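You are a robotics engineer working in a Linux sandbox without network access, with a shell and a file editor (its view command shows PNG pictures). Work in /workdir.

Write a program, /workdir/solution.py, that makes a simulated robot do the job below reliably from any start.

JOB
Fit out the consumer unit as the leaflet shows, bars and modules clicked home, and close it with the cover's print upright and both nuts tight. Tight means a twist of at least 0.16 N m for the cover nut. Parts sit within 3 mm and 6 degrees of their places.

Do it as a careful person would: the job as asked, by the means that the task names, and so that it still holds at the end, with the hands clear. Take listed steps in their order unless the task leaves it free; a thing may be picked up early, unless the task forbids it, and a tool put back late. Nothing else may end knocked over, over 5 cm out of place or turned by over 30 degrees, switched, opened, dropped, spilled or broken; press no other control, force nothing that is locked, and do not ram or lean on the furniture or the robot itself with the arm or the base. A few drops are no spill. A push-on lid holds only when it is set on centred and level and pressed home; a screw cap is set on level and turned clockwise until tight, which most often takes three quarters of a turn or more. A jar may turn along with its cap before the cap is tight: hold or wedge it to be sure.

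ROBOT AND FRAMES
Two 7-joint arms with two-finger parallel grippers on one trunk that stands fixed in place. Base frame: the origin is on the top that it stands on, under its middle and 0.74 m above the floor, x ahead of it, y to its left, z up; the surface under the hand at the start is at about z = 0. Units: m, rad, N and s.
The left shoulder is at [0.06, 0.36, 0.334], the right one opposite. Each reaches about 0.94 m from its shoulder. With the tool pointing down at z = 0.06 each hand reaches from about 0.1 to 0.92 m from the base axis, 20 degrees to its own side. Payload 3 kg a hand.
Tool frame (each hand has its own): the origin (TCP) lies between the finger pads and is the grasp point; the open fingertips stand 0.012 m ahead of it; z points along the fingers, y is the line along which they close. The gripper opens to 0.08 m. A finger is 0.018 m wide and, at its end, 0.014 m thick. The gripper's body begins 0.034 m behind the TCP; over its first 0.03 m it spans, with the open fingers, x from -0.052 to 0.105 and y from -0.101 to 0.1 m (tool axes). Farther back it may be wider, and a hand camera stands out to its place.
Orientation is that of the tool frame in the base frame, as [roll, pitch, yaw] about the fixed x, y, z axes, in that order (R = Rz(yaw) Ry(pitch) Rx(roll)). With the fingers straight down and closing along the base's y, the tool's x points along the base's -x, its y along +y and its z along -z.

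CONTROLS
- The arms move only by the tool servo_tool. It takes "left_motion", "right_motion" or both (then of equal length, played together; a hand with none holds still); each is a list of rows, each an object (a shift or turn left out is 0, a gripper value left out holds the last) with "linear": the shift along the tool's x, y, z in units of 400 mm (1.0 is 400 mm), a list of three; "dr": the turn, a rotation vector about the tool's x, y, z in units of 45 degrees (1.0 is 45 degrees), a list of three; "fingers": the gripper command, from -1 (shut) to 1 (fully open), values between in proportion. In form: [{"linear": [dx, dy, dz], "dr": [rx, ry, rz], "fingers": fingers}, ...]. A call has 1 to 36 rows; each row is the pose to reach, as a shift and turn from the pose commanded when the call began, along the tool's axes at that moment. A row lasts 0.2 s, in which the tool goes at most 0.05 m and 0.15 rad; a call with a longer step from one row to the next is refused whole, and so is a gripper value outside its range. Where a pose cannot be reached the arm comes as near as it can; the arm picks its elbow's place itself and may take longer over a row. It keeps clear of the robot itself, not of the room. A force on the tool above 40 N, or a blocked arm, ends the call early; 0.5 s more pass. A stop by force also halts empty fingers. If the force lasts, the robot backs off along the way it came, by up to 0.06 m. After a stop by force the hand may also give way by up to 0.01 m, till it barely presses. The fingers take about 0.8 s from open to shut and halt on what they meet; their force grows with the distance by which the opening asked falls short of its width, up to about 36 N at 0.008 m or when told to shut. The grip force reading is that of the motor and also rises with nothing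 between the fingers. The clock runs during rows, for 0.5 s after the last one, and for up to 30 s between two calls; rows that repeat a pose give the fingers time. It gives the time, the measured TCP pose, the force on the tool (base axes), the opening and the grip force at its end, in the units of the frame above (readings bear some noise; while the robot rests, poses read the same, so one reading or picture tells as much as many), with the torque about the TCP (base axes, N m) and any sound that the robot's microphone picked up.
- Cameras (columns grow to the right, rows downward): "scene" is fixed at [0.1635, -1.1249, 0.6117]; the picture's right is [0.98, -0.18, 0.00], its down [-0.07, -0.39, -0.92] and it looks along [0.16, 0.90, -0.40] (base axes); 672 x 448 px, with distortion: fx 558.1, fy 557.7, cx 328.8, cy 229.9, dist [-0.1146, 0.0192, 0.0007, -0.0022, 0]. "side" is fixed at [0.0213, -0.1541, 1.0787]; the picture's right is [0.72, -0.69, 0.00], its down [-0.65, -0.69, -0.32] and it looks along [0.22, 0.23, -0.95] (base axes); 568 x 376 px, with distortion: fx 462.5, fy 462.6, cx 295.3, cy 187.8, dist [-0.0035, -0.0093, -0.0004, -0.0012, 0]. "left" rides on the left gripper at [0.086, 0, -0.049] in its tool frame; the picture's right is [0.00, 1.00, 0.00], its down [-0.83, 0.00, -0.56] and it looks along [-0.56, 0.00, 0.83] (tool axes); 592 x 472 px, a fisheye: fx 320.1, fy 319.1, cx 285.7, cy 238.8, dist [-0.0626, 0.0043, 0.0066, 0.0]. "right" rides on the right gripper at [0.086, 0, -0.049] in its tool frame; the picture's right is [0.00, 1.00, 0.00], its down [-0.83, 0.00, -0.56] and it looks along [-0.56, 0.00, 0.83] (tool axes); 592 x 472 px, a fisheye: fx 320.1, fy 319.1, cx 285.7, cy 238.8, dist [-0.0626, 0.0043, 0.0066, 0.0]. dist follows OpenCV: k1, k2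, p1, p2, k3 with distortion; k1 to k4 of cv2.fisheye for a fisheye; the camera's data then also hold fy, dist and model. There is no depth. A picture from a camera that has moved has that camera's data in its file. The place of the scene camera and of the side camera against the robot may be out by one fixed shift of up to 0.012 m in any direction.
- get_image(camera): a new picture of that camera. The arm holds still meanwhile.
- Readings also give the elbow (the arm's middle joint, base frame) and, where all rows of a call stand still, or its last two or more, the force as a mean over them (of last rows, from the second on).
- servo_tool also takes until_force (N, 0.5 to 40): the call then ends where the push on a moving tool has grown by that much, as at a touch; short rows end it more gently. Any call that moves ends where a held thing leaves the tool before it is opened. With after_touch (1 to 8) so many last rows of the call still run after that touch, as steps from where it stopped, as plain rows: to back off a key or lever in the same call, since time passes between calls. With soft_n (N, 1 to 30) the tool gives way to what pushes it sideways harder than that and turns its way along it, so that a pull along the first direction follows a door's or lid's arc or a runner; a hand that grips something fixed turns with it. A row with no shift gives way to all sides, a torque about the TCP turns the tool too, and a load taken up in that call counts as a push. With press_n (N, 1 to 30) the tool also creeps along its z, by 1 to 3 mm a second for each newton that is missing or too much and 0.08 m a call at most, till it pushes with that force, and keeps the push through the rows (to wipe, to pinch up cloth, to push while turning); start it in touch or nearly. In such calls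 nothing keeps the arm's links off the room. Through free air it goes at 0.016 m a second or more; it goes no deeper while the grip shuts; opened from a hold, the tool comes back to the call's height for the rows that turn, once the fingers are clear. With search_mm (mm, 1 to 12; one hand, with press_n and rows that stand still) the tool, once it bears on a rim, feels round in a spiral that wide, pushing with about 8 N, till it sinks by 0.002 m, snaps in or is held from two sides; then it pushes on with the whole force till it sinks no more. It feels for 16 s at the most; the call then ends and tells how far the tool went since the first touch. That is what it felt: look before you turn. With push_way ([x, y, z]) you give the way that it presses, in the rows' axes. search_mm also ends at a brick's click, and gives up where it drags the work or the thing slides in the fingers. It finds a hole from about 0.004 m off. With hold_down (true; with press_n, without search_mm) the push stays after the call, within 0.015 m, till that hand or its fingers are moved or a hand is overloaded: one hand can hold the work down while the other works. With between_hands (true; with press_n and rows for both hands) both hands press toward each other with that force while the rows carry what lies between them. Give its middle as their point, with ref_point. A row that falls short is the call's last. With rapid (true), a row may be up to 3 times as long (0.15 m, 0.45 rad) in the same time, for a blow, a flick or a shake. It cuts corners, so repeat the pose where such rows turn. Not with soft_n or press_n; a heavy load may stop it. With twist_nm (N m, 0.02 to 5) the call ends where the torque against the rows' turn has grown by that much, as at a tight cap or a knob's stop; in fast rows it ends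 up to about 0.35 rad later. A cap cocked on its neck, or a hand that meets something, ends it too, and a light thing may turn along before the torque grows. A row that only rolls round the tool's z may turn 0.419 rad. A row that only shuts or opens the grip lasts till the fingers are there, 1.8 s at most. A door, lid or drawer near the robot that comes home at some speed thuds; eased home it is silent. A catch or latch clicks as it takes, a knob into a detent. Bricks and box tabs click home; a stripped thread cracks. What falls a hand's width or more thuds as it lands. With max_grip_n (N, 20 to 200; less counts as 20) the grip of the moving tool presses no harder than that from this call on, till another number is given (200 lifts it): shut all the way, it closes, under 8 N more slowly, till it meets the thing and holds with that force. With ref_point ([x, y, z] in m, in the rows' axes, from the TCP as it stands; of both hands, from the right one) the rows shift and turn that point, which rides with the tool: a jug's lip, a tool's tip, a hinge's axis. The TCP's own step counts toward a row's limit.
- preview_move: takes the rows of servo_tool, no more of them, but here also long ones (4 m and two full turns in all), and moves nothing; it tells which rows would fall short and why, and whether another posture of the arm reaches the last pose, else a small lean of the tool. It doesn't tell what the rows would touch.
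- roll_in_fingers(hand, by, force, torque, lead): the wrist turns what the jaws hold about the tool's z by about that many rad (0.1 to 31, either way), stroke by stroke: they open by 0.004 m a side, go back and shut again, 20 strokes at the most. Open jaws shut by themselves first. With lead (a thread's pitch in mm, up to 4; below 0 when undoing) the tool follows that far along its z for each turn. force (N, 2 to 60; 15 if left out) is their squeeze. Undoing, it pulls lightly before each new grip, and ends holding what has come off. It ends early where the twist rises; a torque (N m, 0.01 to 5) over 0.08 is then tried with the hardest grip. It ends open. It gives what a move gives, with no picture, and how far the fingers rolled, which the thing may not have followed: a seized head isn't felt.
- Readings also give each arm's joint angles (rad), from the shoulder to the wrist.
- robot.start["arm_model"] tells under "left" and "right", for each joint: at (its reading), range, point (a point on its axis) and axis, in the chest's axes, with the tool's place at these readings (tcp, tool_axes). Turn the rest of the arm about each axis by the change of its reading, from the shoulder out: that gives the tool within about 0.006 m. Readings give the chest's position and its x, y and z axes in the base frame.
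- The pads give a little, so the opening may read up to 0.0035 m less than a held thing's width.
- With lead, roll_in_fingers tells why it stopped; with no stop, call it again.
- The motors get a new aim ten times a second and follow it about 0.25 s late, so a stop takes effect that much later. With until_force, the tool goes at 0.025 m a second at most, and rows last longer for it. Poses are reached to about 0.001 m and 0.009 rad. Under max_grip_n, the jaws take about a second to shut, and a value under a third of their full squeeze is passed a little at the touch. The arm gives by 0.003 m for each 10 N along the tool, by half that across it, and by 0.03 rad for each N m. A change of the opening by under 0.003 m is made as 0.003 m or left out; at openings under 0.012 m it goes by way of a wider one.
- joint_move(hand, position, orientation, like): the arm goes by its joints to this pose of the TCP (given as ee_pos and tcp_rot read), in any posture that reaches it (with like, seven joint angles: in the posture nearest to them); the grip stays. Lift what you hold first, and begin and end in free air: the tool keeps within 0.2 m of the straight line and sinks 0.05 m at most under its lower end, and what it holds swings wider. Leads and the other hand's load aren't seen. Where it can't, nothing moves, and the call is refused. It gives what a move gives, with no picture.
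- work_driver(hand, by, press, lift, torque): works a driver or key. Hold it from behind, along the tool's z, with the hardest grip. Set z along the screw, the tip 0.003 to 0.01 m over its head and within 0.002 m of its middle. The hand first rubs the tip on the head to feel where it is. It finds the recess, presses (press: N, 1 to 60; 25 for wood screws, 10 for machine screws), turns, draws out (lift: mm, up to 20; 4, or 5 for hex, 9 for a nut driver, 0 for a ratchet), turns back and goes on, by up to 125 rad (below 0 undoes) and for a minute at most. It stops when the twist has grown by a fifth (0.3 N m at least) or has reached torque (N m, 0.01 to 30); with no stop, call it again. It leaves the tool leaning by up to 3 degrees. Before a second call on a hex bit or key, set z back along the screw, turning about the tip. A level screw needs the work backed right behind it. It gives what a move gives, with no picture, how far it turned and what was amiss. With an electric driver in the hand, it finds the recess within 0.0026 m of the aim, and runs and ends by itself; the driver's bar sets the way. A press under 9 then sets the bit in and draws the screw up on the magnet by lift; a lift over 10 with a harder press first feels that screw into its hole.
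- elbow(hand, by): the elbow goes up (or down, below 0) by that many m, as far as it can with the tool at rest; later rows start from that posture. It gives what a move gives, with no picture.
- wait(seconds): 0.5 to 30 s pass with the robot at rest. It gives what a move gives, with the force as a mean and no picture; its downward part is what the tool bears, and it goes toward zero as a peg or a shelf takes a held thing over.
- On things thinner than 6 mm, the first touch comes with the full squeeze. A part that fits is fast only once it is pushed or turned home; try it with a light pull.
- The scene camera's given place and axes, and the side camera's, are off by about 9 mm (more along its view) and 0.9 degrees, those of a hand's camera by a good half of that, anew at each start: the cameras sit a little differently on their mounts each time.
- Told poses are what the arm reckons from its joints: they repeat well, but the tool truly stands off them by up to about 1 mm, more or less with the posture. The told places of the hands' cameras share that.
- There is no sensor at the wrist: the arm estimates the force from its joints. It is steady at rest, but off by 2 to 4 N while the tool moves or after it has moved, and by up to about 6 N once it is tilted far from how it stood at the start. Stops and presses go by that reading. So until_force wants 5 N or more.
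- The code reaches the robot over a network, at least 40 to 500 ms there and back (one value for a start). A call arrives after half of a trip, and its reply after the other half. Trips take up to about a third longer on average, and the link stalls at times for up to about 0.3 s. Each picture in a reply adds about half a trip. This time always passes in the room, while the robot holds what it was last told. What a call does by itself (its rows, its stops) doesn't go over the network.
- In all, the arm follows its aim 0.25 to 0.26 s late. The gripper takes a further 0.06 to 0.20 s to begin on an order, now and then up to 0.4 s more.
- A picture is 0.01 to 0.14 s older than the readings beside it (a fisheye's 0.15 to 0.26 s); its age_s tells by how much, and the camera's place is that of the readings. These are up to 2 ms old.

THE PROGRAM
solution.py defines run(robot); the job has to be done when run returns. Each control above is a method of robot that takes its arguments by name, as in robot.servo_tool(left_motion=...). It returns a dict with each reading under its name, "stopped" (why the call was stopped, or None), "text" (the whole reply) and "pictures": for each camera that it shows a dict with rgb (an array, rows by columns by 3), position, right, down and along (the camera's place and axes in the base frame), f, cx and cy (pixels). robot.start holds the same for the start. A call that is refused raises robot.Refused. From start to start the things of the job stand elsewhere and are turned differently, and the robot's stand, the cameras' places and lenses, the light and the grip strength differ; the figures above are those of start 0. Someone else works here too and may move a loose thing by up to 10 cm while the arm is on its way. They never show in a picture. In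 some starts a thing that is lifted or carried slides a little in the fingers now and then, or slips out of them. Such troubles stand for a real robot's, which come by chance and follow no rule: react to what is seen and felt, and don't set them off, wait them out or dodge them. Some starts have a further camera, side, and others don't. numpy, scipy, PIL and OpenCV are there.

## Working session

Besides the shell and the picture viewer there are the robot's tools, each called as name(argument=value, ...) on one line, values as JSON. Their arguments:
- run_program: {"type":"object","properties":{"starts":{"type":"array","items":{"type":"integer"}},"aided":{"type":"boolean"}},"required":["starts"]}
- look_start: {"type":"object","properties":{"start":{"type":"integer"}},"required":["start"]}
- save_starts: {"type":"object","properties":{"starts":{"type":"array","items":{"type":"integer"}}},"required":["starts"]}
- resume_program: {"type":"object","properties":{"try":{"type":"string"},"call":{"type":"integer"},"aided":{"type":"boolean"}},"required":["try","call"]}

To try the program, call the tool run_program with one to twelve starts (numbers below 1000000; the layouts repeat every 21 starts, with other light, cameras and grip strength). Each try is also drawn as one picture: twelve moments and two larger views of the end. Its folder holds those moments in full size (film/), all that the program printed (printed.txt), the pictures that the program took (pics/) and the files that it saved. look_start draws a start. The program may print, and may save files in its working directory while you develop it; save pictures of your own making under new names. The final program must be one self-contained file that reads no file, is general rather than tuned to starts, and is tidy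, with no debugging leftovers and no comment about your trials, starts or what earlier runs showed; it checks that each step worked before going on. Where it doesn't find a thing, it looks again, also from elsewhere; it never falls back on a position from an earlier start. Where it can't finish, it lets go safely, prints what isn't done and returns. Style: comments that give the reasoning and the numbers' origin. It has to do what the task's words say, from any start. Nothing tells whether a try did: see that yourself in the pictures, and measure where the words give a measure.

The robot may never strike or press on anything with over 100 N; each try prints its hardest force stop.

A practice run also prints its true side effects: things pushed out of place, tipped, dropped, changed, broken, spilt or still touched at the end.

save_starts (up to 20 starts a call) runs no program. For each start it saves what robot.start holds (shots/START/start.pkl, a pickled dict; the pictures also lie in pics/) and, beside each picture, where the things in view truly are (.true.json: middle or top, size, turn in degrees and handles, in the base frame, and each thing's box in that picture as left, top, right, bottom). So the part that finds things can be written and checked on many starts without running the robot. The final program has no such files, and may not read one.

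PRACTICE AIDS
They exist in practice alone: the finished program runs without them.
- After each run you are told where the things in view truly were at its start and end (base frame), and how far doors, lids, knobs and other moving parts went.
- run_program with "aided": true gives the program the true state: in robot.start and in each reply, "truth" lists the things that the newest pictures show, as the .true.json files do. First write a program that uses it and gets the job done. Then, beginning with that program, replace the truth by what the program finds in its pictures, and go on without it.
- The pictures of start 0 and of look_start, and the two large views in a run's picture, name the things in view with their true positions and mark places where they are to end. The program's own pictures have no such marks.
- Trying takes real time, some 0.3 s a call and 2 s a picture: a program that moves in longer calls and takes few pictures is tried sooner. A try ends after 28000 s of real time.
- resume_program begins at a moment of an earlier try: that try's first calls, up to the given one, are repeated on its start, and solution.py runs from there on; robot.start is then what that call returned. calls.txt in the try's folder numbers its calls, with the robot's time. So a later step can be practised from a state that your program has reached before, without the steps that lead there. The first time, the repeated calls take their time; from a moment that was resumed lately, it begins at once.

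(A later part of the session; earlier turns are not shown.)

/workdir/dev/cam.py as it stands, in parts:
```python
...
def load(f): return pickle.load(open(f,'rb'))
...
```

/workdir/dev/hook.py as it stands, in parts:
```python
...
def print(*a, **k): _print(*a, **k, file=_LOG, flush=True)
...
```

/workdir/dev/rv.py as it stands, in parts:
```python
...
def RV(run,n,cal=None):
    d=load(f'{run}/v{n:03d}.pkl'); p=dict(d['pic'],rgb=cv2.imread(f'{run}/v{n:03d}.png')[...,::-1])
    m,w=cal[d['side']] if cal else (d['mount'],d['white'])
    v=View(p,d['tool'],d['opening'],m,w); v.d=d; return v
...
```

```bash
cd /workdir && cat src/e_search.py src/h_survey.py; ls runs | tail -12
```

```text
# ---------------------------------------------------------------- finding a thing however it has fallen

LOOSE_SPREAD = np.array([0.27, 0.11, 0.14], np.float32)  # as TONE_SPREAD, with room for shadows and slanted faces
OCTANTS = np.array(list(itertools.product((-1, 1), repeat=3)))
# The six ways to lie on a face, as rotations; the first is upright.
FACES = np.array([turn(0, 0), turn(1, 90 * DEG), turn(1, -90 * DEG), turn(0, 90 * DEG), turn(0, -90 * DEG), turn(0, np.pi)])


def resemblance(tones, wanted):
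    return 1 / (1 + (((tones - wanted) / LOOSE_SPREAD) ** 2).sum(axis=-1) / 6) ** 3


class Window:
    """A straightened part of a view, `half` to each side of a place, as evidence of what the known scene leaves out."""

    def __init__(self, view, scene, middle, half, pixel):
        self.eye, distance = view.eye, np.linalg.norm(middle - view.eye)
        along = (middle - view.eye) / distance
        self.axes = Rotation.align_vectors([along], [UP])[0].as_matrix()
        self.focal, self.centre, self.pixel = distance / pixel, int(half / pixel), pixel
        u, v = np.meshgrid(*[np.arange(-self.centre, self.centre + 1) / self.focal] * 2)
        rays = np.dstack([u, v, np.ones(u.shape)]) @ self.axes.T
        rays /= np.linalg.norm(rays, axis=-1, keepdims=True)
        depth, paint, expected = trace(scene + [(TABLE, np.eye(4))], view, rays.reshape(-1, 3))
        pixels = view.project(view.eye + rays)
        self.depth = (depth.reshape(u.shape) * (rays @ along)).astype(np.float32)
        self.valid = (sample(view.clear, pixels) * view.shows(pixels) * (paint.reshape(u.shape) != PAINTS.index('hidden'))).astype(np.float32)
        image = sample(view.image, pixels)
        self.tones = tone(image)
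        # Thin lines that differ from the known scene are only its edges, a little out of place.
        self.known = cv2.morphologyEx(resemblance(self.tones, expected.reshape(image.shape)), cv2.MORPH_CLOSE, np.ones((3, 3)))
        logs = cv2.GaussianBlur(np.log(image + 0.06), (0, 0), 0.7)
        gx, gy = (cv2.Sobel(logs, -1, *way, scale=1 / 8) for way in ((1, 0), (0, 1)))
        # An edge's direction as a doubled angle, so that it does not matter which side is the brighter.
        self.grain = np.dstack([(gy * gy - gx * gx).sum(-1), -2 * (gx * gy).sum(-1)]) / ((gx * gx + gy * gy).sum(-1)[..., None] + 0.005)
        self.cache = {}

    def pixels(self, points):
        """Pixels of points given in the window's axes, from its eye."""
        return points[..., :2] * (self.focal / points[..., 2:]) + self.centre

    def gain(self, paint, blur):
        """Up to 1 where a paint explains the picture and the known scene does not; down to -1 for the reverse."""
        if (paint, blur) not in self.cache:
            gain = resemblance(self.tones, tone(0.8 * COLOURS[paint])) - np.maximum(self.known, 0.25)
            self.cache[paint, blur] = cv2.GaussianBlur(gain * self.valid, (0, 0), blur / self.pixel)
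        return self.cache[paint, blur]

    def edges(self, blur):
        if blur not in self.cache:
            spread = cv2.GaussianBlur(self.grain * self.valid[..., None], (0, 0), blur / self.pixel)
            self.cache[blur] = np.dstack([spread * np.hypot(1, 0.7 * blur / self.pixel), self.depth])
        return self.cache[blur]


class Sketch:
    """A few dozen points of a shape's faces and edges, and from which octants each can be seen."""

    def __init__(self, shape):
        self.middle, size, dice = shape.centre, shape.size, np.random.default_rng(0)
        areas = np.tile(size.prod() / size, 2)
        normals = np.r_[np.eye(3), -np.eye(3)][dice.choice(6, 6000, p=areas / areas.sum())]
        self.normals = np.r_[normals, np.tile(UP, (50 * len(shape.low), 1))]
        starts = self.normals + np.r_[dice.uniform(shape.least, shape.most, (6000, 3)),
                                      dice.uniform(shape.low.repeat(50, axis=0), shape.high.repeat(50, axis=0))]
        depth, paints, _ = shape.cast(starts, -self.normals)
        groups = [np.flatnonzero(np.isfinite(depth) & (paints == p)) for p in np.unique(paints[np.isfinite(depth)])]
        # Small marks get more than their share of points; they tell a thing's kind and which way round it is.
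        groups = [g[:int(len(g) ** 0.5 * 0.9)] for g in groups if len(g) > 30]
        chosen, ends = np.concatenate(groups), np.cumsum([len(g) for g in groups])
        self.paints = [(paints[g[0]], slice(end - len(g), end)) for g, end in zip(groups, ends)]
        self.normals = self.normals[chosen]
        faces = starts[chosen] - depth[chosen, None] * self.normals
        edges, self.ways = shape.outline(self.middle + 1, size.max() / 6)
        inner = np.sort(np.abs(edges - self.middle) / size, axis=1)[:, 1]
        keep = np.argsort(dice.random(len(edges)) - 0.5 * inner)[:90]
        self.points, self.ways, self.count = np.r_[faces, edges[keep]] - self.middle, self.ways[keep], len(faces)
        self.visible = np.array([shape.cast(self.points + self.middle + o, -np.tile(o, (len(self.points), 1)) / 3 ** 0.5)[0] > 3 ** 0.5 - 2 * MM
                                 for o in OCTANTS], np.float32)

    def merit(self, windows, R, p, blur):
        """How well the windows bear out the shape at turns R with its middle at p; about 1.5 at best."""
        total, seen = np.zeros(len(R)), np.zeros(len(R))
        for window in windows:
            turned, place = (window.axes.T @ R).astype(np.float32), ((p - window.eye) @ window.axes).astype(np.float32)
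            points, ways = (np.tensordot(a.astype(np.float32), turned, (1, 2)) for a in (self.points, self.ways))
            points += place
            pixels = window.pixels(points)
            toward = -np.einsum('nij,ni->nj', turned, place) / np.linalg.norm(place, axis=1, keepdims=True)
            looks = sample(window.edges(blur), pixels)
            bare = self.visible[(toward > 0) @ [4, 2, 1]].T * (points[..., 2] < looks[..., 2] + 0.004)
            area = np.maximum(self.normals @ toward.T, 0) * bare[:self.count]
            gain = np.concatenate([sample(window.gain(paint, blur), pixels[part]) for paint, part in self.paints])
            du, dv = (ways[..., i] - ways[..., 2] * place[:, i] / place[:, 2] for i in (0, 1))
            along = (looks[self.count:, :, 0] * (du * du - dv * dv) + looks[self.count:, :, 1] * 2 * du * dv) / (du * du + dv * dv + 0.05)
            total += (area * gain).sum(axis=0) / (0.25 * self.count) * 0.7
            total += (np.minimum(along, 0.8) * bare[self.count:]).sum(axis=0) / (0.6 * len(self.ways))
        return total / len(windows)


class Ground:
    """The known scene's height above each spot of an area, and how much each spot looks covered by something unknown."""

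    def __init__(self, scene, low, high):
        self.low, spots = np.array(low), np.dstack(np.meshgrid(*(np.arange(a, b, SPOT) for a, b in zip(low, high))))
        tops = np.dstack([spots, np.ones(spots.shape[:2])]).reshape(-1, 3)
        depth = np.ones(len(tops))
        for shape, T in scene:
            near = np.linalg.norm(tops[:, :2] - T[:2, 3], axis=1) < shape.radius
            if near.any() and T[2, 2] > 0.99:  # under what leans there may be room
                depth[near] = np.minimum(depth[near], shape.cast(apply(inv(T), tops[near]), np.tile(-T[2, :3], (near.sum(), 1)))[0])
        self.height = (1 - depth).reshape(spots.shape[:2]).astype(np.float32)
        self.points = np.dstack([spots, self.height + 0.007])

    def covered(self, windows, paints):
        total, weights = np.zeros((2,) + self.height.shape)
        for window in windows:
            points = (self.points - window.eye) @ window.axes
            pixels = window.pixels(points)
            inside = (np.abs(pixels - window.centre) < window.centre).all(axis=-1) & (points[..., 2] > 0)
            seen = inside * sample(window.valid, pixels) * (points[..., 2] < sample(window.depth, pixels))
            total += seen * np.max([sample(window.gain(paint, 2 * MM), pixels) for paint in paints], axis=0)
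            weights += seen
        return total / (weights + 0.5)

    def lowest(self, sketch, R, p):
        """The height of a shape's middle at which it comes to rest on the known scene."""
        points = np.tensordot(sketch.points.astype(np.float32), R.astype(np.float32), (1, 2))
        return (sample(self.height, (points[..., :2] + (p[:, :2] - self.low).astype(np.float32)) / SPOT) - points[..., 2]).max(axis=0)


def guesses(sketch, windows, ground, odds, face):
    """Poses in which a shape that lies more or less on one face explains the windows. Thousands are dropped at random
    on the spots, by their `odds`, and the best are bred on with ever smaller changes."""
    dice, count, brood = np.random.default_rng(0), 12000, 1
    size = np.linalg.norm(sketch.points, axis=1).max()
    slant = Rotation.from_rotvec(dice.normal(size=(count, 3)) * dice.choice([0.02, 0.2, 0.5], (count, 1)))
    R = turn(2, dice.uniform(0, 2 * np.pi, count)) @ slant.as_matrix() @ face
    p = ground.points.reshape(-1, 3)[dice.choice(odds.size, count, p=odds.ravel() / odds.sum())] + dice.normal(size=(count, 3)) * size / 8
    p[:, 2] = ground.lowest(sketch, R, p) + 0.02 * (dice.random(count) < 0.2)  # some may lie on another unknown thing
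    for keep, young, step in ((250, 12, 4), (120, 16, 3), (80, 20, 3), (50, 30, 2), (25, 40, 1.5), (12, 60, 1), (6, 80, 0.7), (3, 1, 0.7)):
        step *= MM * np.clip(size / 0.055, 0.45, 2.5)
        merit = sketch.merit(windows, R, p, max(step, 0.6 * MM))
        # Each family keeps only its best, so that one good guess does not crowd out a better one that is not yet ripe.
        best = merit.reshape(-1, brood).argmax(axis=1) + np.arange(0, len(R), brood)
        best, brood = best[np.argsort(-merit[best])[:keep]], young
        change = dice.normal(size=(keep, young, 6)) * step * dice.uniform(0.2, 1.2, (keep, young, 1))
        change[:, 0] = 0
        change = change.reshape(-1, 6)
        R = Rotation.from_rotvec(change[:, 3:] * 1.4 / size).as_matrix() @ np.repeat(R[best], young, axis=0)
        p = np.repeat(p[best], young, axis=0) + change[:, :3]
        p[:, 2] = np.maximum(p[:, 2], ground.lowest(sketch, R, p) - 2 * MM)
    return [(m, pose(middle - turned @ sketch.middle, turned)) for m, turned, middle in zip(merit[best], R, p)]


def best_pose(shape, views, windows, ground, scene, odds):
    """(worth, share of its edges seen, pose) for the pose in which a shape best explains what is unknown in some views."""
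    sketch, found = Sketch(shape), []

    def merit(T):
        return sketch.merit(windows, T[None, :3, :3], apply(T, shape.centre)[None], 0.7 * MM)[0]

    ranked = sorted((guess for face in FACES for guess in guesses(sketch, windows, ground, odds, face)), key=lambda g: -g[0])
    for _, T in (guess for guess in ranked if guess[0] > ranked[0][0] - 0.25):
        T = max(T, T @ flat(0, 0, np.pi), key=merit)
        T, support = fit(views, shape, T, scene, [0.003] * 3 + [0.08] * 3, (4, 3, 2, 1.5), T @ pose(shape.centre))
        found.append((merit(T) + support, support, T))
    return max(found, key=lambda f: f[0])


# ---------------------------------------------------------------- looking round

CAMERA, GAZE = np.array([0.086, 0, -0.049]), np.array([-0.56, 0, 0.83])  # in the tool frame, as the robot's data give them
AREA = (0.08, -0.70), (0.68, 0.70)  # the part of the table that the hands can work on
# Camera places for the left arm (mirrored for the right): each spot of AREA is seen from at least three.
LOOKOUTS = [(0.40, 0.10), (0.22, 0.08), (0.25, 0.27), (0.42, 0.30), (0.44, 0.50), (0.24, 0.50)]


def viewpoint(target, distance, yaw, lean):
    R = downward(yaw, lean)
    return pose(np.asarray(target) - R @ (CAMERA + distance * GAZE), R)


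def look_from(arm, poses):
    """A view from the first of some poses that the arm can get to."""
    for T in poses:
        if arm.ranked(T, arm.burden()):
            arm.travel_to(T)
            return arm.look()
    raise NoWay(f'the {arm.side} arm cannot get to a place to look from')


def look_down(arm, x, y, height=0.33):
    """With the camera's side toward the arm's own base and leaning by 34 degrees, the camera looks straight down."""
    inward = np.arctan2(arm.chain.shoulder[1] - y, arm.chain.shoulder[0] - x)
    return look_from(arm, (viewpoint((x, y, height + dz), 0, inward + swing * DEG, lean * DEG)
                           for dz in (0, 0.06) for lean in (30, 15, 45) for swing in (0, 45, -45)))


def find_unit(cell):
    """The strip and the pockets make the unit unmistakable. The least blue part of a view is wood: a first white."""
    for arm, x, y in ((cell.left, 0.34, 0.05), (cell.left, 0.34, 0.3), (cell.right, 0.34, -0.05), (cell.right, 0.34, -0.3)):
        arm.take_over()
        view = look_down(arm, x, y, 0.38)
        colours = view.rgb[view.clear > 0]
        blueness = colours[:, 2] / (colours[:, 0] + 1)
        arm.white = np.median(colours[blueness < np.percentile(blueness, 40)], axis=0) / PAINT['wood']
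        view.correct(arm.mount, arm.white)
        T = next(Plan([view], (0.1, y - 0.35), (0.62, y + 0.35)).candidates(SHAPES['unit'], WORLD, cell.furniture()[2:4]))[1]
        T, support = fit([view], SHAPES['unit'], T, [], (0.008, 0.008, 0.008, 0.01, 0.01, 0.05), (7, 5, 3, 2))
        if support > 0.6:
            cell.unit = flat(*T[:2, 3], yaw_of(T))
            return view
    raise Trouble('the consumer unit is nowhere to be seen')


def floor_colour(view, unit):
    """The colour of the case's floor, in the free lanes on both sides of the rail."""
    points = np.array([(x, y, 15) for x in range(-110, 111, 5) for y in (-40, -35, -30, 30, 35, 40)]) * MM
    pixels = view.project(apply(unit, points))[None]
    return np.median(sample(view.rgb, pixels)[sample(view.clear, pixels) > 0], axis=0)


def calibrate(arm):
    """Find how the camera sits on the hand: the unit must come out level and in one place from every side."""
    cell, shape = arm.cell, SHAPES['unit']
    middle, yaw = apply(cell.unit, (0, 0, 0.02)), yaw_of(cell.unit)
    views = [look_from(arm, (viewpoint(middle, distance + far, yaw + (side + swing) * DEG, lean * DEG)
                             for far in (0, 0.04, 0.08) for swing in (0, 20, -20)))
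             for side, distance, lean in ((0, 0.21, 0), (-45, 0.27, 30), (-90, 0.21, 5), (-135, 0.27, 30), (180, 0.21, 0))]
    for needed, span in ((2, 18), (3, 6), (4, 3)):
        steps = np.arange(-span, span + 1, 3)
        arm.white = np.median([floor_colour(view, cell.unit) for view in views], axis=0)
        sights = []
        for view in views:
            view.correct(arm.mount, arm.white)
            T = scan([view], shape, cell.unit, [], grid(steps, steps, steps[::2], yaw=(-1, 1)), 4)
            T, support = fit([view], shape, T, [], [0.006] * 3 + [0.02] * 3, (7, 5, 3, 2, 1.5))
            if support > 0.7:
                sights.append((view.told, inv(view.T) @ T))
        if len(sights) < needed:
            raise Trouble(f'the {arm.side} camera does not see the unit well enough')

        def misses(v):
            # The arm's poses are good to about 0.5 mm and 0.004 rad; the mount is off by about 6 mm and 0.01 rad.
            off = [untwist(inv(cell.unit @ flat(*v[6:])) @ told @ twist(v[:6]) @ seen) for told, seen in sights]
            return np.r_[(np.array(off) / ([0.0005] * 3 + [0.004] * 3)).ravel(), v[:6] / ([0.006] * 3 + [0.01] * 3)]

        v = least_squares(misses, np.zeros(9), loss='soft_l1', x_scale=0.001).x
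        arm.mount, cell.unit = twist(v[:6]), cell.unit @ flat(*v[6:])
    return views


def looks_down(arm, places, height=0.33):
    """Views from those of some places that the arm can get to."""
    views = []
    for x, y in places:
        with contextlib.suppress(NoWay):
            views.append(look_down(arm, x, y, height))
    return views


def sweep(arm, shift=0.0):
    return looks_down(arm, [(x + shift, (y + shift) * np.sign(arm.chain.shoulder[1])) for x, y in LOOKOUTS])


WANTED = ['cover', 'neutral', 'earth'] + [colour for colour, _ in ROW] + ['comb', 'inlet', 'inlet', 'nut', 'nut']
ON_TABLE = (0.004, 0.004, 0.0007, 0.004, 0.004, 0.1)  # how far a thing that stands on the table may be off


def best_views(views, T, count=3):
    """The nearest views that show a place."""
    shown = [v for v in views if sample(v.clear, v.project(T[None, None, :3, 3]))[0, 0] > 0.5]
    return sorted(shown, key=lambda v: np.linalg.norm(v.eye - T[:3, 3]))[:count]


def refine(views, shape, T, others, span=4.5):
    """The exact pose of a thing on the table near T, and the share of its edges that the views have there."""
    frame, steps = pose(apply(T, shape.centre)), np.arange(-span, span + 0.1, 1.5)
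    T = scan(views, shape, T, others, grid(steps, steps, yaw=range(-9, 10, 3)), 2.5, frame)
    return fit(views, shape, T, others, ON_TABLE, (3, 2, 1.5), pose(apply(T, shape.centre)))


def take_stock(cell, views, area=AREA):
    """Add to the known things those that are still missing and that the views show."""
    plan = Plan(views, *area)
    for kind in dict.fromkeys(WANTED):
        count = missing(cell).count(kind)
        shape, found = SHAPES[kind], []
        rest = pose((0, 0, 0.005)) if kind == 'comb' else WORLD
        taken = cell.furniture()[1:] + [s.bounds(T) for s, T in cell.scene() if s is not SHAPES['holder']]
        for score, T in itertools.islice(plan.candidates(shape, rest, taken), 25 if count else 0):
            chosen = apart(found)[:count]
            if score < 0.4 or (len(chosen) == count and score < 0.88 * min(f[1] for f in chosen)):
                break
            T, support = refine(best_views(views, T), shape, T, cell.scene())
            if support > (0.5 if kind == 'nut' else 0.55) and all(np.linalg.norm((T - t.T)[:3, 3]) > 0.013 for t in cell.loose()):
                found.append((score * support, score, T))
        cell.things += [Thing(kind, T) for *_, T in apart(found)[:count]]


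def apart(found):
    """Of findings (merit, ..., pose) for one place, only the best."""
    kept = []
    for finding in sorted(found, key=lambda f: -f[0]):
        if all(np.linalg.norm(finding[-1][:2, 3] - other[-1][:2, 3]) > 0.018 for other in kept):
            kept.append(finding)
    return kept


def missing(cell):
    return [kind for kind in dict.fromkeys(WANTED) for _ in range(WANTED.count(kind) - sum(t.kind == kind for t in cell.things))]


def find_leaflet(cell, views):
    """Measure where the leaflet stands behind the unit: the hands pass close by, and it is easily pushed away."""
    foot = cell.unit @ flat(0, 0.16, 90 * DEG)
    views = sorted(views, key=lambda view: np.linalg.norm(view.eye - foot[:3, 3]))[:6]
    T = scan(views, LEAFLET, foot @ LEANING, cell.scene(), grid(range(-45, 46, 5), range(-100, 101, 5), yaw=range(-9, 10)), 4, foot)
    T, support = fit(views, LEAFLET, T, cell.scene(), ON_TABLE, (4, 3, 2), foot)
    debug(f'leaflet {support:.2f}', inv(foot) @ T @ inv(LEANING))
    if support > 0.6:
        cell.leaflet = T


def survey(cell):
    find_leaflet(cell, [find_unit(cell)])
    views = []
    for arm in cell.arms:
        arm.take_over()
        calibrate(arm)
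        views += sweep(arm)
    take_stock(cell, views)
    cell.things += [Thing('holder', t.T) for t in cell.things if t.kind == 'comb']
    find_leaflet(cell, views)
    cell.note_table()


# ---------------------------------------------------------------- looking for what has gone

def check_things(cell, views):
    """Forget those loose things that the views should show and do not."""
    for thing in cell.loose():
        near, others = best_views(views, thing.T), cell.scene(without=thing)
        edges = [e for e in (Edges(view, thing.shape, thing.T, others) for view in near) if len(e.points) > 15]
        if len(edges) > 1 and max(e.support(thing.T[None])[0] for e in edges) < 0.7:
            T, support = refine(near, thing.shape, thing.T, others)
            debug(f'check {thing.kind} {support:.2f}', inv(thing.T) @ T)
            if support > 0.6:
                thing.T = T
            elif np.linalg.norm(near[0].eye[:2] - thing.T[:2, 3]) < 0.25:
                cell.things.remove(thing)


def paints_of(kinds):
    """The paints that cover most of some things."""
    return {p for shape in map(SHAPES.get, kinds) for p in shape.paint[shape.bulky & (shape.half.max(axis=1) > 0.2 * shape.size.max())]}


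def suspects(cell, views, area):
    """Where to look closer, as (middle, half width): at patches in the colour of what is missing, and, because grey
    on grey hardly shows from afar, at the unit."""
    windows = [Window(view, cell.backdrop(), view.eye * [1, 1, 0], 0.32, 2 * MM) for view in views]
    ground = Ground(cell.scene(), *area)
    covered = cv2.GaussianBlur(ground.covered(windows, paints_of(missing(cell))), (0, 0), 1.5)
    places = ground.points.reshape(-1, 3)
    beyond = np.array([-cv2.pointPolygonTest(cell.table, (x, y), True) for x, y in places[:, :2].tolist()])
    # Past the things' own places may lie the table's edge, and the floor is grey too.
    covered = covered.ravel() * np.clip(1.2 - 5 * beyond, 0.2, 1) * (np.abs(apply(inv(cell.unit), places)[:, :2]) > (0.14, 0.085)).any(axis=1)
    found = [(0.2, apply(cell.unit, (0, 0, 0.04)), 0.18)] * bool((ground.height > 0.012).any())
    while len(found) < 4 and covered.max() > 0.08:
        peak = places[covered.argmax()]
        near = np.linalg.norm(places - peak, axis=1) < 0.08
        found.append((covered.max(), np.average(places[near], axis=0, weights=np.maximum(covered[near], 0) ** 2), 0.1))
        covered[near] = 0
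    debug('suspects ' + ' '.join(f'{f[0]:.2f} {f[1].round(2)}' for f in found))
    return [f[1:] for f in sorted(found, key=lambda f: -f[0])]


def look_round(cell, middle, distance):
    """Slanted views of a place from all sides that the nearer arm can get to."""
    arm, views = cell.left if middle[1] > 0 else cell.right, []
    arm.take_over()
    for yaw in np.array([0, 70, 140, -140, -70]) * DEG:
        with contextlib.suppress(NoWay):
            views.append(look_from(arm, (viewpoint(middle, distance + far, yaw + swing * DEG, lean * DEG)
                                         for far in (0, 0.05) for lean in (0, 12) for swing in (0, 20, -20))))
    return views


def settled(views, thing, others):
    """A thing that lies nearly flat on the table lies exactly so."""
    shape, T = thing.shape, thing.T
    if thing.kind == 'nut':  # round, so its x may as well be level
        T = T @ flat(0, 0, -np.arctan2(T[2, 0], T[2, 1]))
    face = face_of(shape, T)
    if face is None:
        return T
    T = flat(*apply(T, shape.centre)[:2], yaw_of(T @ pose(R=FACES[face].T))) @ shape.resting(FACES[face])
    return fit(views, shape, T, others, ON_TABLE, (3, 2, 1.5), pose(apply(T, shape.centre)))[0]


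def examine(cell, views, middle, half):
    """Add the one missing thing that best explains close views of a place, in any pose. False if none does."""
    half += 0.12 * ('cover' in missing(cell))
    windows = [Window(view, cell.backdrop(), middle, half, max(MM, half / 150)) for view in views]
    ground, found = Ground(cell.scene(), middle[:2] - half, middle[:2] + half), []
    for kind in dict.fromkeys(missing(cell)):
        odds = np.maximum(ground.covered(windows, paints_of([kind])), 0) ** 2 + 0.01 * (ground.height > 0.012) + 1e-6
        worth, support, T = best_pose(SHAPES[kind], views, windows, ground, cell.scene(), odds)
        debug(f'examine {kind} {worth:.2f} {support:.2f} {apply(T, SHAPES[kind].centre).round(3)} {T[2, :3].round(2)}')
        if support > 0.6 and worth > 1:
            found.append((worth, Thing(kind, T)))
    if found:
        thing = max(found, key=lambda f: f[0])[1]
        thing.T = settled(views, thing, cell.scene())
        cell.things.append(thing)
    return bool(found)


def search(cell, views, area):
    check_things(cell, views)
    take_stock(cell, views, area)
    for middle, half in suspects(cell, views, area) if missing(cell) else ():
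        close = look_round(cell, middle, 0.14 + 0.8 * half + 0.1 * ('cover' in missing(cell)))
        check_things(cell, close)
        while len(close) > 1 and missing(cell) and examine(cell, close, middle, half):
            check_things(cell, close)
        if not missing(cell):
            return


def find_again(cell):
    """Look for what is missing: round the places where it was last seen, then all over the table from new places."""
    # On their sides the modules look alike, so only those that stand keep their names.
    for thing in [t for t in cell.things if t.fallen]:
        cell.lose(thing)
    while cell.last_seen and missing(cell):
        x, y = np.clip(cell.last_seen.pop(0), *AREA)
        arm = cell.left if y > 0 else cell.right
        arm.take_over()
        views = looks_down(arm, [(max(x + dx, 0.25), y + dy) for dx, dy in ((0.05, 0), (-0.03, 0.07), (-0.03, -0.07))], 0.3)
        search(cell, views, np.clip([(x - 0.2, y - 0.2), (x + 0.2, y + 0.2)], *AREA))
    cell.last_seen.clear()
    for shift in (0.03, -0.02):
        views = []
        for arm in cell.arms if missing(cell) else ():
            arm.take_over()
            views += sweep(arm, shift)
        if views:
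            search(cell, views, AREA)
036_start4
036_start5
036_start6
037_start5
038_start5
039_start5
040_start6
041_start3
042_start1
042_start7
042_start8
042_start9
```

```bash
cd /workdir && for s in 1 7 9; do echo == $s; grep -n -B9 -A3 'did not close' runs/042_start$s/log.txt | cut -c1-220; done; ls runs/042_start1 | head -30; head -5 runs/042_start1/calls.txt
```

```text
== 1
41-   touch 0 0 -0.2 -0.3 1.2 1 -1 -5
42-   [251] servo r 422.4 -9.5 43.1 F -4 -1 11 w13.3  
43-   [252] servo r 422.4 -9.3 43.0 F -3 -4 15 w13.3  
44-   [252] servo r 421.9 -9.7 42.1 F -4 -2 15 w13.3 snap 
45-   pressed True -0.4 -0.1 0.1 1 -2 -4
46-== checkpoint 1 after call 162 clock 257 cpu 86
47-STEP 2 inlet
48-   choice right cost 17 q [ 1.1 -0.2  0.   2.9  0.   0.4 -3.1] [203.7 -55.3  24.1] yaw 60.0 tilt 0.0 
49-   v30   sight inlet 0.92 0.1 -0.2 0.0 -0 -0 8
50:inlet: the fingers did not close on the inlet as they should
51-   v31   v32   v33   shift inlet left cost 33 [178.1  39.1  24. ] yaw 11.4 tilt 0.0 [200.  150.   -0.9] yaw -90.0 tilt 0.0 
52-   v34   sight inlet 0.95 -0.0 0.4 0.0 0 -0 34
53-inlet: the left arm cannot bring the inlet there in this grasp
== 7
131-   [581] servo r 360.9 81.5 82.1 F 0 -2 5 w44.8  
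132-   [582] servo r 360.9 81.5 82.0 F -1 -3 10 w44.8  
133-   [583] servo r 360.3 82.2 81.2 F 0 -3 12 w44.8 snap 
134-   pressed True 0.7 0.0 -0.3 1 -7 3
135-== checkpoint 6 after call 376 clock 586 cpu 116
136-STEP 7 blue
137-   choice left cost 23 q [ 1.   0.2  0.3  2.3 -0.1  0.7 -0.7] [193.2 -95.4  59.5] yaw 59.2 tilt 0.0 
138-   v50   sight blue 0.86 -0.1 0.4 -0.2 0 -0 2
139-   [610] servo l 197.1 -105.8 78.4 F 0 1 2 w57.0  touch
140:blue: the fingers did not close on the blue as they should
141-   v51   v52   v53   choice left cost 38 q [ 0.8  0.4  0.6  2.1 -0.4  1.  -0.5] [191.7 -95.5  61.3] yaw 58.9 tilt 15.0 
142-   v54   sight blue 0.88 0.1 0.8 -0.1 0 0 6
143-   [662] servo l 194.5 -104.8 77.5 F -1 0 0 w57.0  touch
144:blue: the fingers did not close on the blue as they should
145-   v55   v56   v57   shift blue left cost 34 [ 284.8 -349.7   61.5] yaw 91.5 tilt 15.0 [ 275. -275.    0.] yaw -90.1 tilt 0.0 
146-   v58   sight blue 0.99 -0.1 0.2 -0.2 -1 -1 -2
147-   [724] servo l 274.8 -276.1 61.2 F 0 0 1 w44.8  touch
== 9
16-   touch 0 0 -0.1 0.4 0.7 -3 2 -1
17-   [172] servo r 422.1 -40.6 42.6 F 0 2 9 w13.2  
18-   [172] servo r 422.3 -40.5 42.5 F -2 1 14 w13.2  
19-   [173] servo r 422.2 -40.8 41.7 F 0 5 11 w13.2 snap 
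20-   pressed True -0.1 0.7 -0.4 -1 5 -1
21-== checkpoint 0 after call 103 clock 177 cpu 80
22-STEP 1 earth
23-   choice left cost 32 q [ 1.  -0.2 -0.2  2.9 -0.4  0.9 -0.3] [245.  209.1  19.5] yaw 99.4 tilt 30.0 
24-   v25   sight earth 1.00 -0.1 0.8 -0.0 0 0 -5
25:earth: the fingers did not close on the earth as they should
26-   v26   v27   v28   v29   sight earth 0.75 0.4 1.9 -0.2 1 -0 -25
27-   tow right [202.9 263.8  36.2] yaw -171.2 tilt 19.9 -> [219.2 236.2  36.2] yaw -156.2 tilt 19.9 
28-   [239] servo r 203.1 264.1 36.7 F 0 3 2 w0.0  touch
calls.txt
ck_0.pkl
ck_1.pkl
ck_10.pkl
ck_11.pkl
ck_12.pkl
ck_13.pkl
ck_14.pkl
ck_15.pkl
ck_16.pkl
ck_17.pkl
ck_18.pkl
ck_2.pkl
ck_3.pkl
ck_4.pkl
ck_5.pkl
ck_6.pkl
ck_7.pkl
ck_8.pkl
ck_9.pkl
ck_survey.pkl
film
film.png
log.txt
pics
printed.txt
solution.py
v000.pkl
v000.png
v001.pkl
1 2.5 s joint_move
2 4.2 s joint_move
3 5.3 s wait
4 5.4 s get_image
5 15.4 s joint_move
```

```bash
cd /workdir && sed -n 160,185p runs/042_start1/calls.txt; ls runs/042_start1/pics | head; ls runs/042_start1/pics | wc -l; sed -n 100,125p runs/042_start9/calls.txt; sed -n 374,395p runs/042_start7/calls.txt; cat dev/m3.py; cat dev/rv.py
```

```text
160 253.2 s servo_tool
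161 254.7 s servo_tool
162 256.9 s servo_tool
163 260.2 s joint_move
164 262.1 s joint_move
165 263.3 s servo_tool
166 264.4 s wait
167 264.4 s get_image
168 264.8 s preview_move
169 265.6 s servo_tool
170 267.2 s servo_tool
171 269.6 s servo_tool
172 270.7 s servo_tool
173 271.9 s servo_tool
174 273.7 s servo_tool
175 274.8 s wait
176 275.9 s wait
177 280.8 s joint_move
178 281.9 s wait
179 282.0 s get_image
180 283.2 s joint_move
181 284.3 s wait
182 284.4 s get_image
183 285.9 s joint_move
184 287.0 s wait
185 287.1 s get_image
000_left.json
000_left.png
000_right.json
000_right.png
000_scene.json
000_scene.png
000_side.json
000_side.png
005_left.json
005_left.png
204
100 173.1 s servo_tool
101 173.8 s servo_tool
102 174.8 s servo_tool
103 177.0 s servo_tool
104 180.6 s joint_move
105 182.4 s joint_move
106 184.5 s joint_move
107 187.3 s joint_move
108 190.0 s joint_move
109 191.1 s wait
110 191.2 s get_image
111 191.5 s preview_move
112 192.8 s servo_tool
113 194.3 s servo_tool
114 196.5 s servo_tool
115 197.5 s servo_tool
116 198.5 s servo_tool
117 200.2 s servo_tool
118 201.3 s wait
119 202.4 s wait
120 203.9 s joint_move
121 204.9 s wait
122 205.0 s get_image
123 206.3 s joint_move
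124 207.3 s wait
125 207.4 s get_image
374 583.5 s servo_tool
375 584.5 s servo_tool
376 586.3 s servo_tool
377 591.8 s joint_move
378 594.6 s joint_move
379 595.8 s joint_move
380 598.9 s joint_move
381 601.0 s joint_move
382 604.0 s joint_move
383 605.1 s wait
384 605.2 s get_image
385 605.6 s preview_move
386 606.4 s servo_tool
387 608.2 s servo_tool
388 610.4 s servo_tool
389 611.2 s servo_tool
390 613.0 s servo_tool
391 614.1 s wait
392 615.2 s wait
393 618.5 s joint_move
394 621.3 s joint_move
395 624.3 s joint_move
def run(robot):
    global VERBOSE
    cell = begin(robot); VERBOSE = 0
    a = cell.right
    cell.call('wait', seconds=0.5); a.aim = a.tool
    hub = a.tool[:3, 3].copy(); print(_fmt(a.tool), a.opening, a.q)
    def P(z, ang): return pose((*hub[:2], z), downward(np.pi)) @ flat(0, 0, ang)
    if abs(wrap(yaw_of(a.tool))) < np.pi / 2:
        def P(z, ang): return pose((*hub[:2], z), downward(-np.pi/2)) @ flat(0, 0, ang)
    def stroke(z, grip, nm):
        a.go(P(z, -0.3), turn_step=0.3)
        i = a.torque[2]
        if grip: a.grip(SHUT)
        w = a.opening
        s = a.go(P(z, 0.3), turn_step=0.02, twist_nm=nm)
        print('stroke', z, grip, nm, 'ended at', untwist(inv(P(z, 0)) @ a.tool)[5].round(2), i, a.torque[2], w, a.opening, (s or '')[:150])
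        a.go(a.tool); a.grip(0.028)
    for nm in (0.05, 0.05, 0.1, 0.1): stroke(0.1095, False, nm)
    def roll(z, nm):
        a.go(P(z, -0.3), turn_step=0.3)
        r = cell.call('roll_in_fingers', hand='right', by=0.6, torque=nm, force=60, lead=0.1); a.aim = a.tool
        print('roll', z, nm, r['fingers rolled'], r['strokes'], r['clock'], _fmt(a.tool), a.opening, r['stopped'], r['text'].splitlines()[-1][:200])
    for z in (0.1095, 0.102):
        for nm in (0.1, 0.15, 0.2, 0.25, 0.3, 0.35): roll(z, nm)
    for z in (0.1095, 0.102):
        for nm in (0.15, 0.2, 0.25, 0.3): stroke(z, True, nm)
exec(open("/workdir/dev/vis.py").read())
def RV(run,n,cal=None):
    d=load(f'{run}/v{n:03d}.pkl'); p=dict(d['pic'],rgb=cv2.imread(f'{run}/v{n:03d}.png')[...,::-1])
    m,w=cal[d['side']] if cal else (d['mount'],d['white'])
    v=View(p,d['tool'],d['opening'],m,w); v.d=d; return v
def R(k): return sorted(glob.glob(f'/workdir/runs/{k:03d}_*'))[0]
class FakeRobot:
    start=load('/workdir/shots/0/start.pkl')
def fake_cell(unit):
    c=Cell(FakeRobot()); c.unit=unit; return c
LAY=load('/workdir/dev/lay.pkl')
SURV={0:'runs/010_start0',**{s:f'runs/011_start{s}' for s in (1,3,4,5,6,7,8,9,10,12,17)}}
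def survey_views(s):
    cal=load(SURV[s]+'/cal.pkl'); return cal['unit'],[RV(SURV[s],n,cal) for n in list(range(6,12))+list(range(17,23))]
```

```bash
cd /workdir && ls runs/042_start1/pics | grep -e '^16' -e '^17'; ls runs/042_start9/pics | grep -e '^11'; ls runs/042_start7/pics | grep -e '^38'; cat > dev/t60.py <<'E'
exec(open('/workdir/dev/rv.py').read())
for run,n in (('runs/042_start1',30),('runs/042_start9',25),('runs/042_start7',50)):
    v=RV(run,n); print(run, v.d['q'], v.d['tool'][:3,3])
    for t in v.d['truth'] or []:
        print('   ',{k:t[k] for k in t if k in('name','middle','top','turn','position')})
ims=[cv2.imread(f'{r}/v{n:03d}.png') for r,n in (('runs/042_start1',30),('runs/042_start9',25),('runs/042_start7',50))]
cv2.imwrite('view/a.png',np.hstack(ims))
E
python3 dev/t60.py | cut -c1-160 | head -60
```

```text
161_right.json
161_right.png
168_right.json
168_right.png
1101_left.json
1101_left.png
1108_left.json
1108_left.png
1121_left.json
1121_left.png
1124_left.json
1124_left.png
1127_left.json
1127_left.png
1135_right.json
1135_right.png
1152_left.json
1152_left.png
1155_left.json
1155_left.png
1158_left.json
1158_left.png
1167_right.json
1167_right.png
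1177_right.json
1177_right.png
1183_right.json
1183_right.png
385_right.json
385_right.png
runs/042_start1 [ 1.133 -0.176 -0.003  2.929  0.01   0.387 -3.067] [ 0.2035 -0.0556  0.1289]
    {'name': 'cable inlet'}
    {'name': 'cable inlet'}
    {'name': 'comb busbar'}
    {'name': 'consumer unit cover'}
    {'name': 'neutral bar'}
    {'name': 'earth bar'}
    {'name': 'red main switch'}
    {'name': 'yellow trip switch'}
    {'name': 'purple marked breaker'}
    {'name': 'blue marked breaker'}
    {'name': 'blue marked breaker'}
    {'name': 'black marked breaker'}
    {'name': 'green marked breaker'}
    {'name': 'green marked breaker'}
    {'name': 'stair timer module'}
    {'name': 'blank module'}
runs/042_start9 [ 0.976 -0.22  -0.143  2.925 -0.384  0.925 -0.26 ] [0.2449 0.2089 0.125 ]
    {'name': 'cable inlet'}
    {'name': 'cable inlet'}
    {'name': 'comb busbar'}
    {'name': 'consumer unit cover'}
    {'name': 'neutral bar'}
    {'name': 'earth bar'}
    {'name': 'red main switch'}
    {'name': 'yellow trip switch'}
    {'name': 'purple marked breaker'}
    {'name': 'blue marked breaker'}
    {'name': 'blue marked breaker'}
    {'name': 'black marked breaker'}
    {'name': 'green marked breaker'}
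    {'name': 'green marked breaker'}
    {'name': 'stair timer module'}
    {'name': 'blank module'}
runs/042_start7 [ 0.967  0.23   0.316  2.265 -0.117  0.66  -0.74 ] [ 0.2113 -0.1557  0.1644]
    {'name': 'cable inlet'}
    {'name': 'cable inlet'}
    {'name': 'comb busbar'}
    {'name': 'consumer unit cover'}
    {'name': 'neutral bar'}
    {'name': 'earth bar'}
    {'name': 'red main switch'}
    {'name': 'yellow trip switch'}
    {'name': 'purple marked breaker'}
    {'name': 'blue marked breaker'}
    {'name': 'blue marked breaker'}
    {'name': 'black marked breaker'}
    {'name': 'green marked breaker'}
    {'name': 'green marked breaker'}
    {'name': 'stair timer module'}
    {'name': 'blank module'}
```

View /workdir/view/a.png

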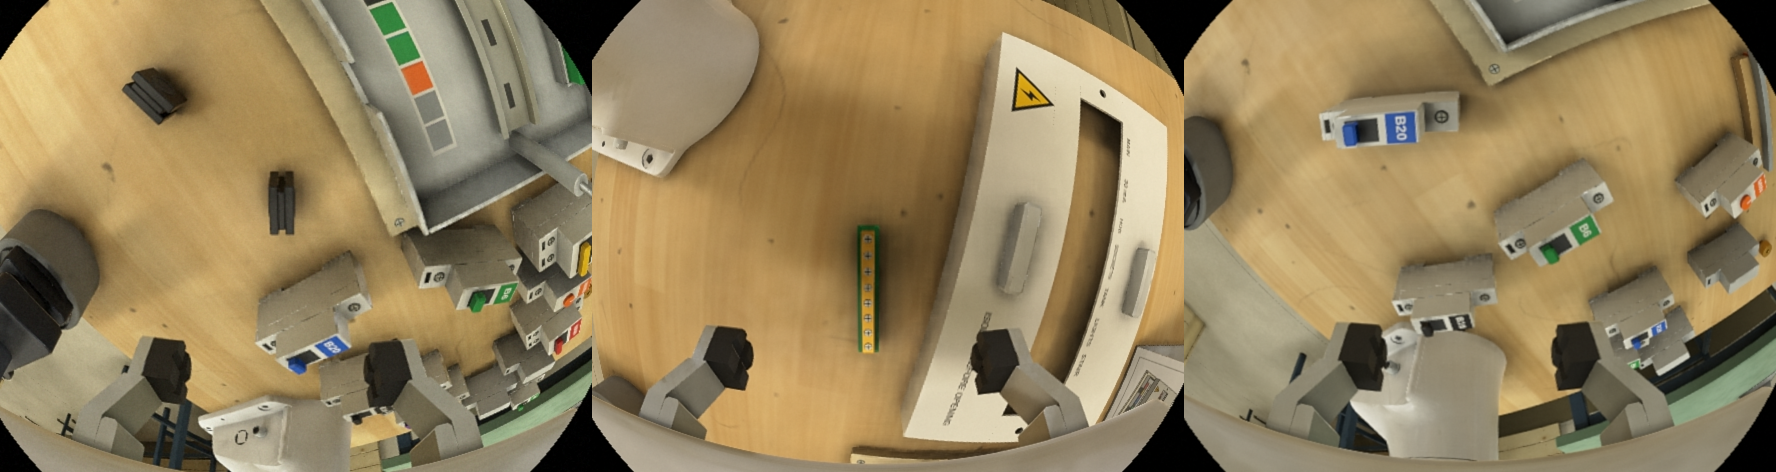

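```bash
cd /workdir && cat > dev/t60.py <<'E'
exec(open('/workdir/dev/rv.py').read())
for run,ns,name in (('runs/042_start1',(29,30,31,34),'inlet'),('runs/042_start9',(24,25,26),'earth'),('runs/042_start7',(50,51,54,55),'blue')):
  for n in ns:
    d=load(f'{run}/v{n:03d}.pkl')
    for t in d['truth']:
        if name in t['name']: print(run,n,{k:t[k] for k in t if k not in('name','box','size','handles')})
E
python3 dev/t60.py | cut -c1-200 | head -60
```

```text
runs/042_start1 29 {'centre': [0.179, 0.039, 0.012], 'yaw': -79.0, 'tilt': 0, 'foot_top_z': [0.0, 0.024]}
runs/042_start1 29 {'centre': [0.204, -0.055, 0.012], 'yaw': -119.0, 'tilt': 0, 'foot_top_z': [0.0, 0.024]}
runs/042_start1 30 {'centre': [0.179, 0.039, 0.012], 'yaw': -79.0, 'tilt': 0, 'foot_top_z': [0.0, 0.024]}
runs/042_start1 30 {'centre': [0.204, -0.055, 0.012], 'yaw': -119.0, 'tilt': 0, 'foot_top_z': [0.0, 0.024]}
runs/042_start1 31 {'centre': [0.179, 0.039, 0.012], 'yaw': -79.0, 'tilt': 0, 'foot_top_z': [0.0, 0.024]}
runs/042_start1 31 {'centre': [0.115, -0.093, 0.012], 'yaw': -114.0, 'tilt': 0, 'foot_top_z': [0.0, 0.024]}
runs/042_start1 34 {'centre': [0.179, 0.039, 0.012], 'yaw': -79.0, 'tilt': 0, 'foot_top_z': [0.0, 0.024]}
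runs/042_start1 34 {'centre': [0.115, -0.093, 0.012], 'yaw': -114.0, 'tilt': 0, 'foot_top_z': [0.0, 0.024]}
runs/042_start9 24 {'centre': [0.246, 0.209, 0.011], 'yaw': -81.0, 'tilt': 0, 'foot_top_z': [0.0, 0.022]}
runs/042_start9 25 {'centre': [0.246, 0.209, 0.011], 'yaw': -81.0, 'tilt': 0, 'foot_top_z': [0.0, 0.022]}
runs/042_start9 26 {'centre': [0.202, 0.294, 0.011], 'yaw': -81.0, 'tilt': 0, 'foot_top_z': [0.0, 0.022]}
runs/042_start7 50 {'centre': [0.195, -0.093, 0.037], 'yaw': -121.0, 'tilt': 0, 'foot_top_z': [0.0, 0.073]}
runs/042_start7 50 {'centre': [0.285, -0.349, 0.037], 'yaw': -89.0, 'tilt': 0, 'foot_top_z': [0.0, 0.073]}
runs/042_start7 51 {'centre': [0.194, -0.091, 0.037], 'yaw': -121.0, 'tilt': 0, 'foot_top_z': [0.0, 0.073]}
runs/042_start7 51 {'centre': [0.285, -0.349, 0.037], 'yaw': -89.0, 'tilt': 0, 'foot_top_z': [0.0, 0.073]}
runs/042_start7 54 {'centre': [0.194, -0.091, 0.037], 'yaw': -121.0, 'tilt': 0, 'foot_top_z': [0.0, 0.073]}
runs/042_start7 54 {'centre': [0.285, -0.349, 0.037], 'yaw': -89.0, 'tilt': 0, 'foot_top_z': [0.0, 0.073]}
runs/042_start7 55 {'centre': [0.194, -0.09, 0.037], 'yaw': -122.0, 'tilt': 0, 'foot_top_z': [0.0, 0.073]}
runs/042_start7 55 {'centre': [0.285, -0.349, 0.037], 'yaw': -89.0, 'tilt': 0, 'foot_top_z': [0.0, 0.073]}
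```

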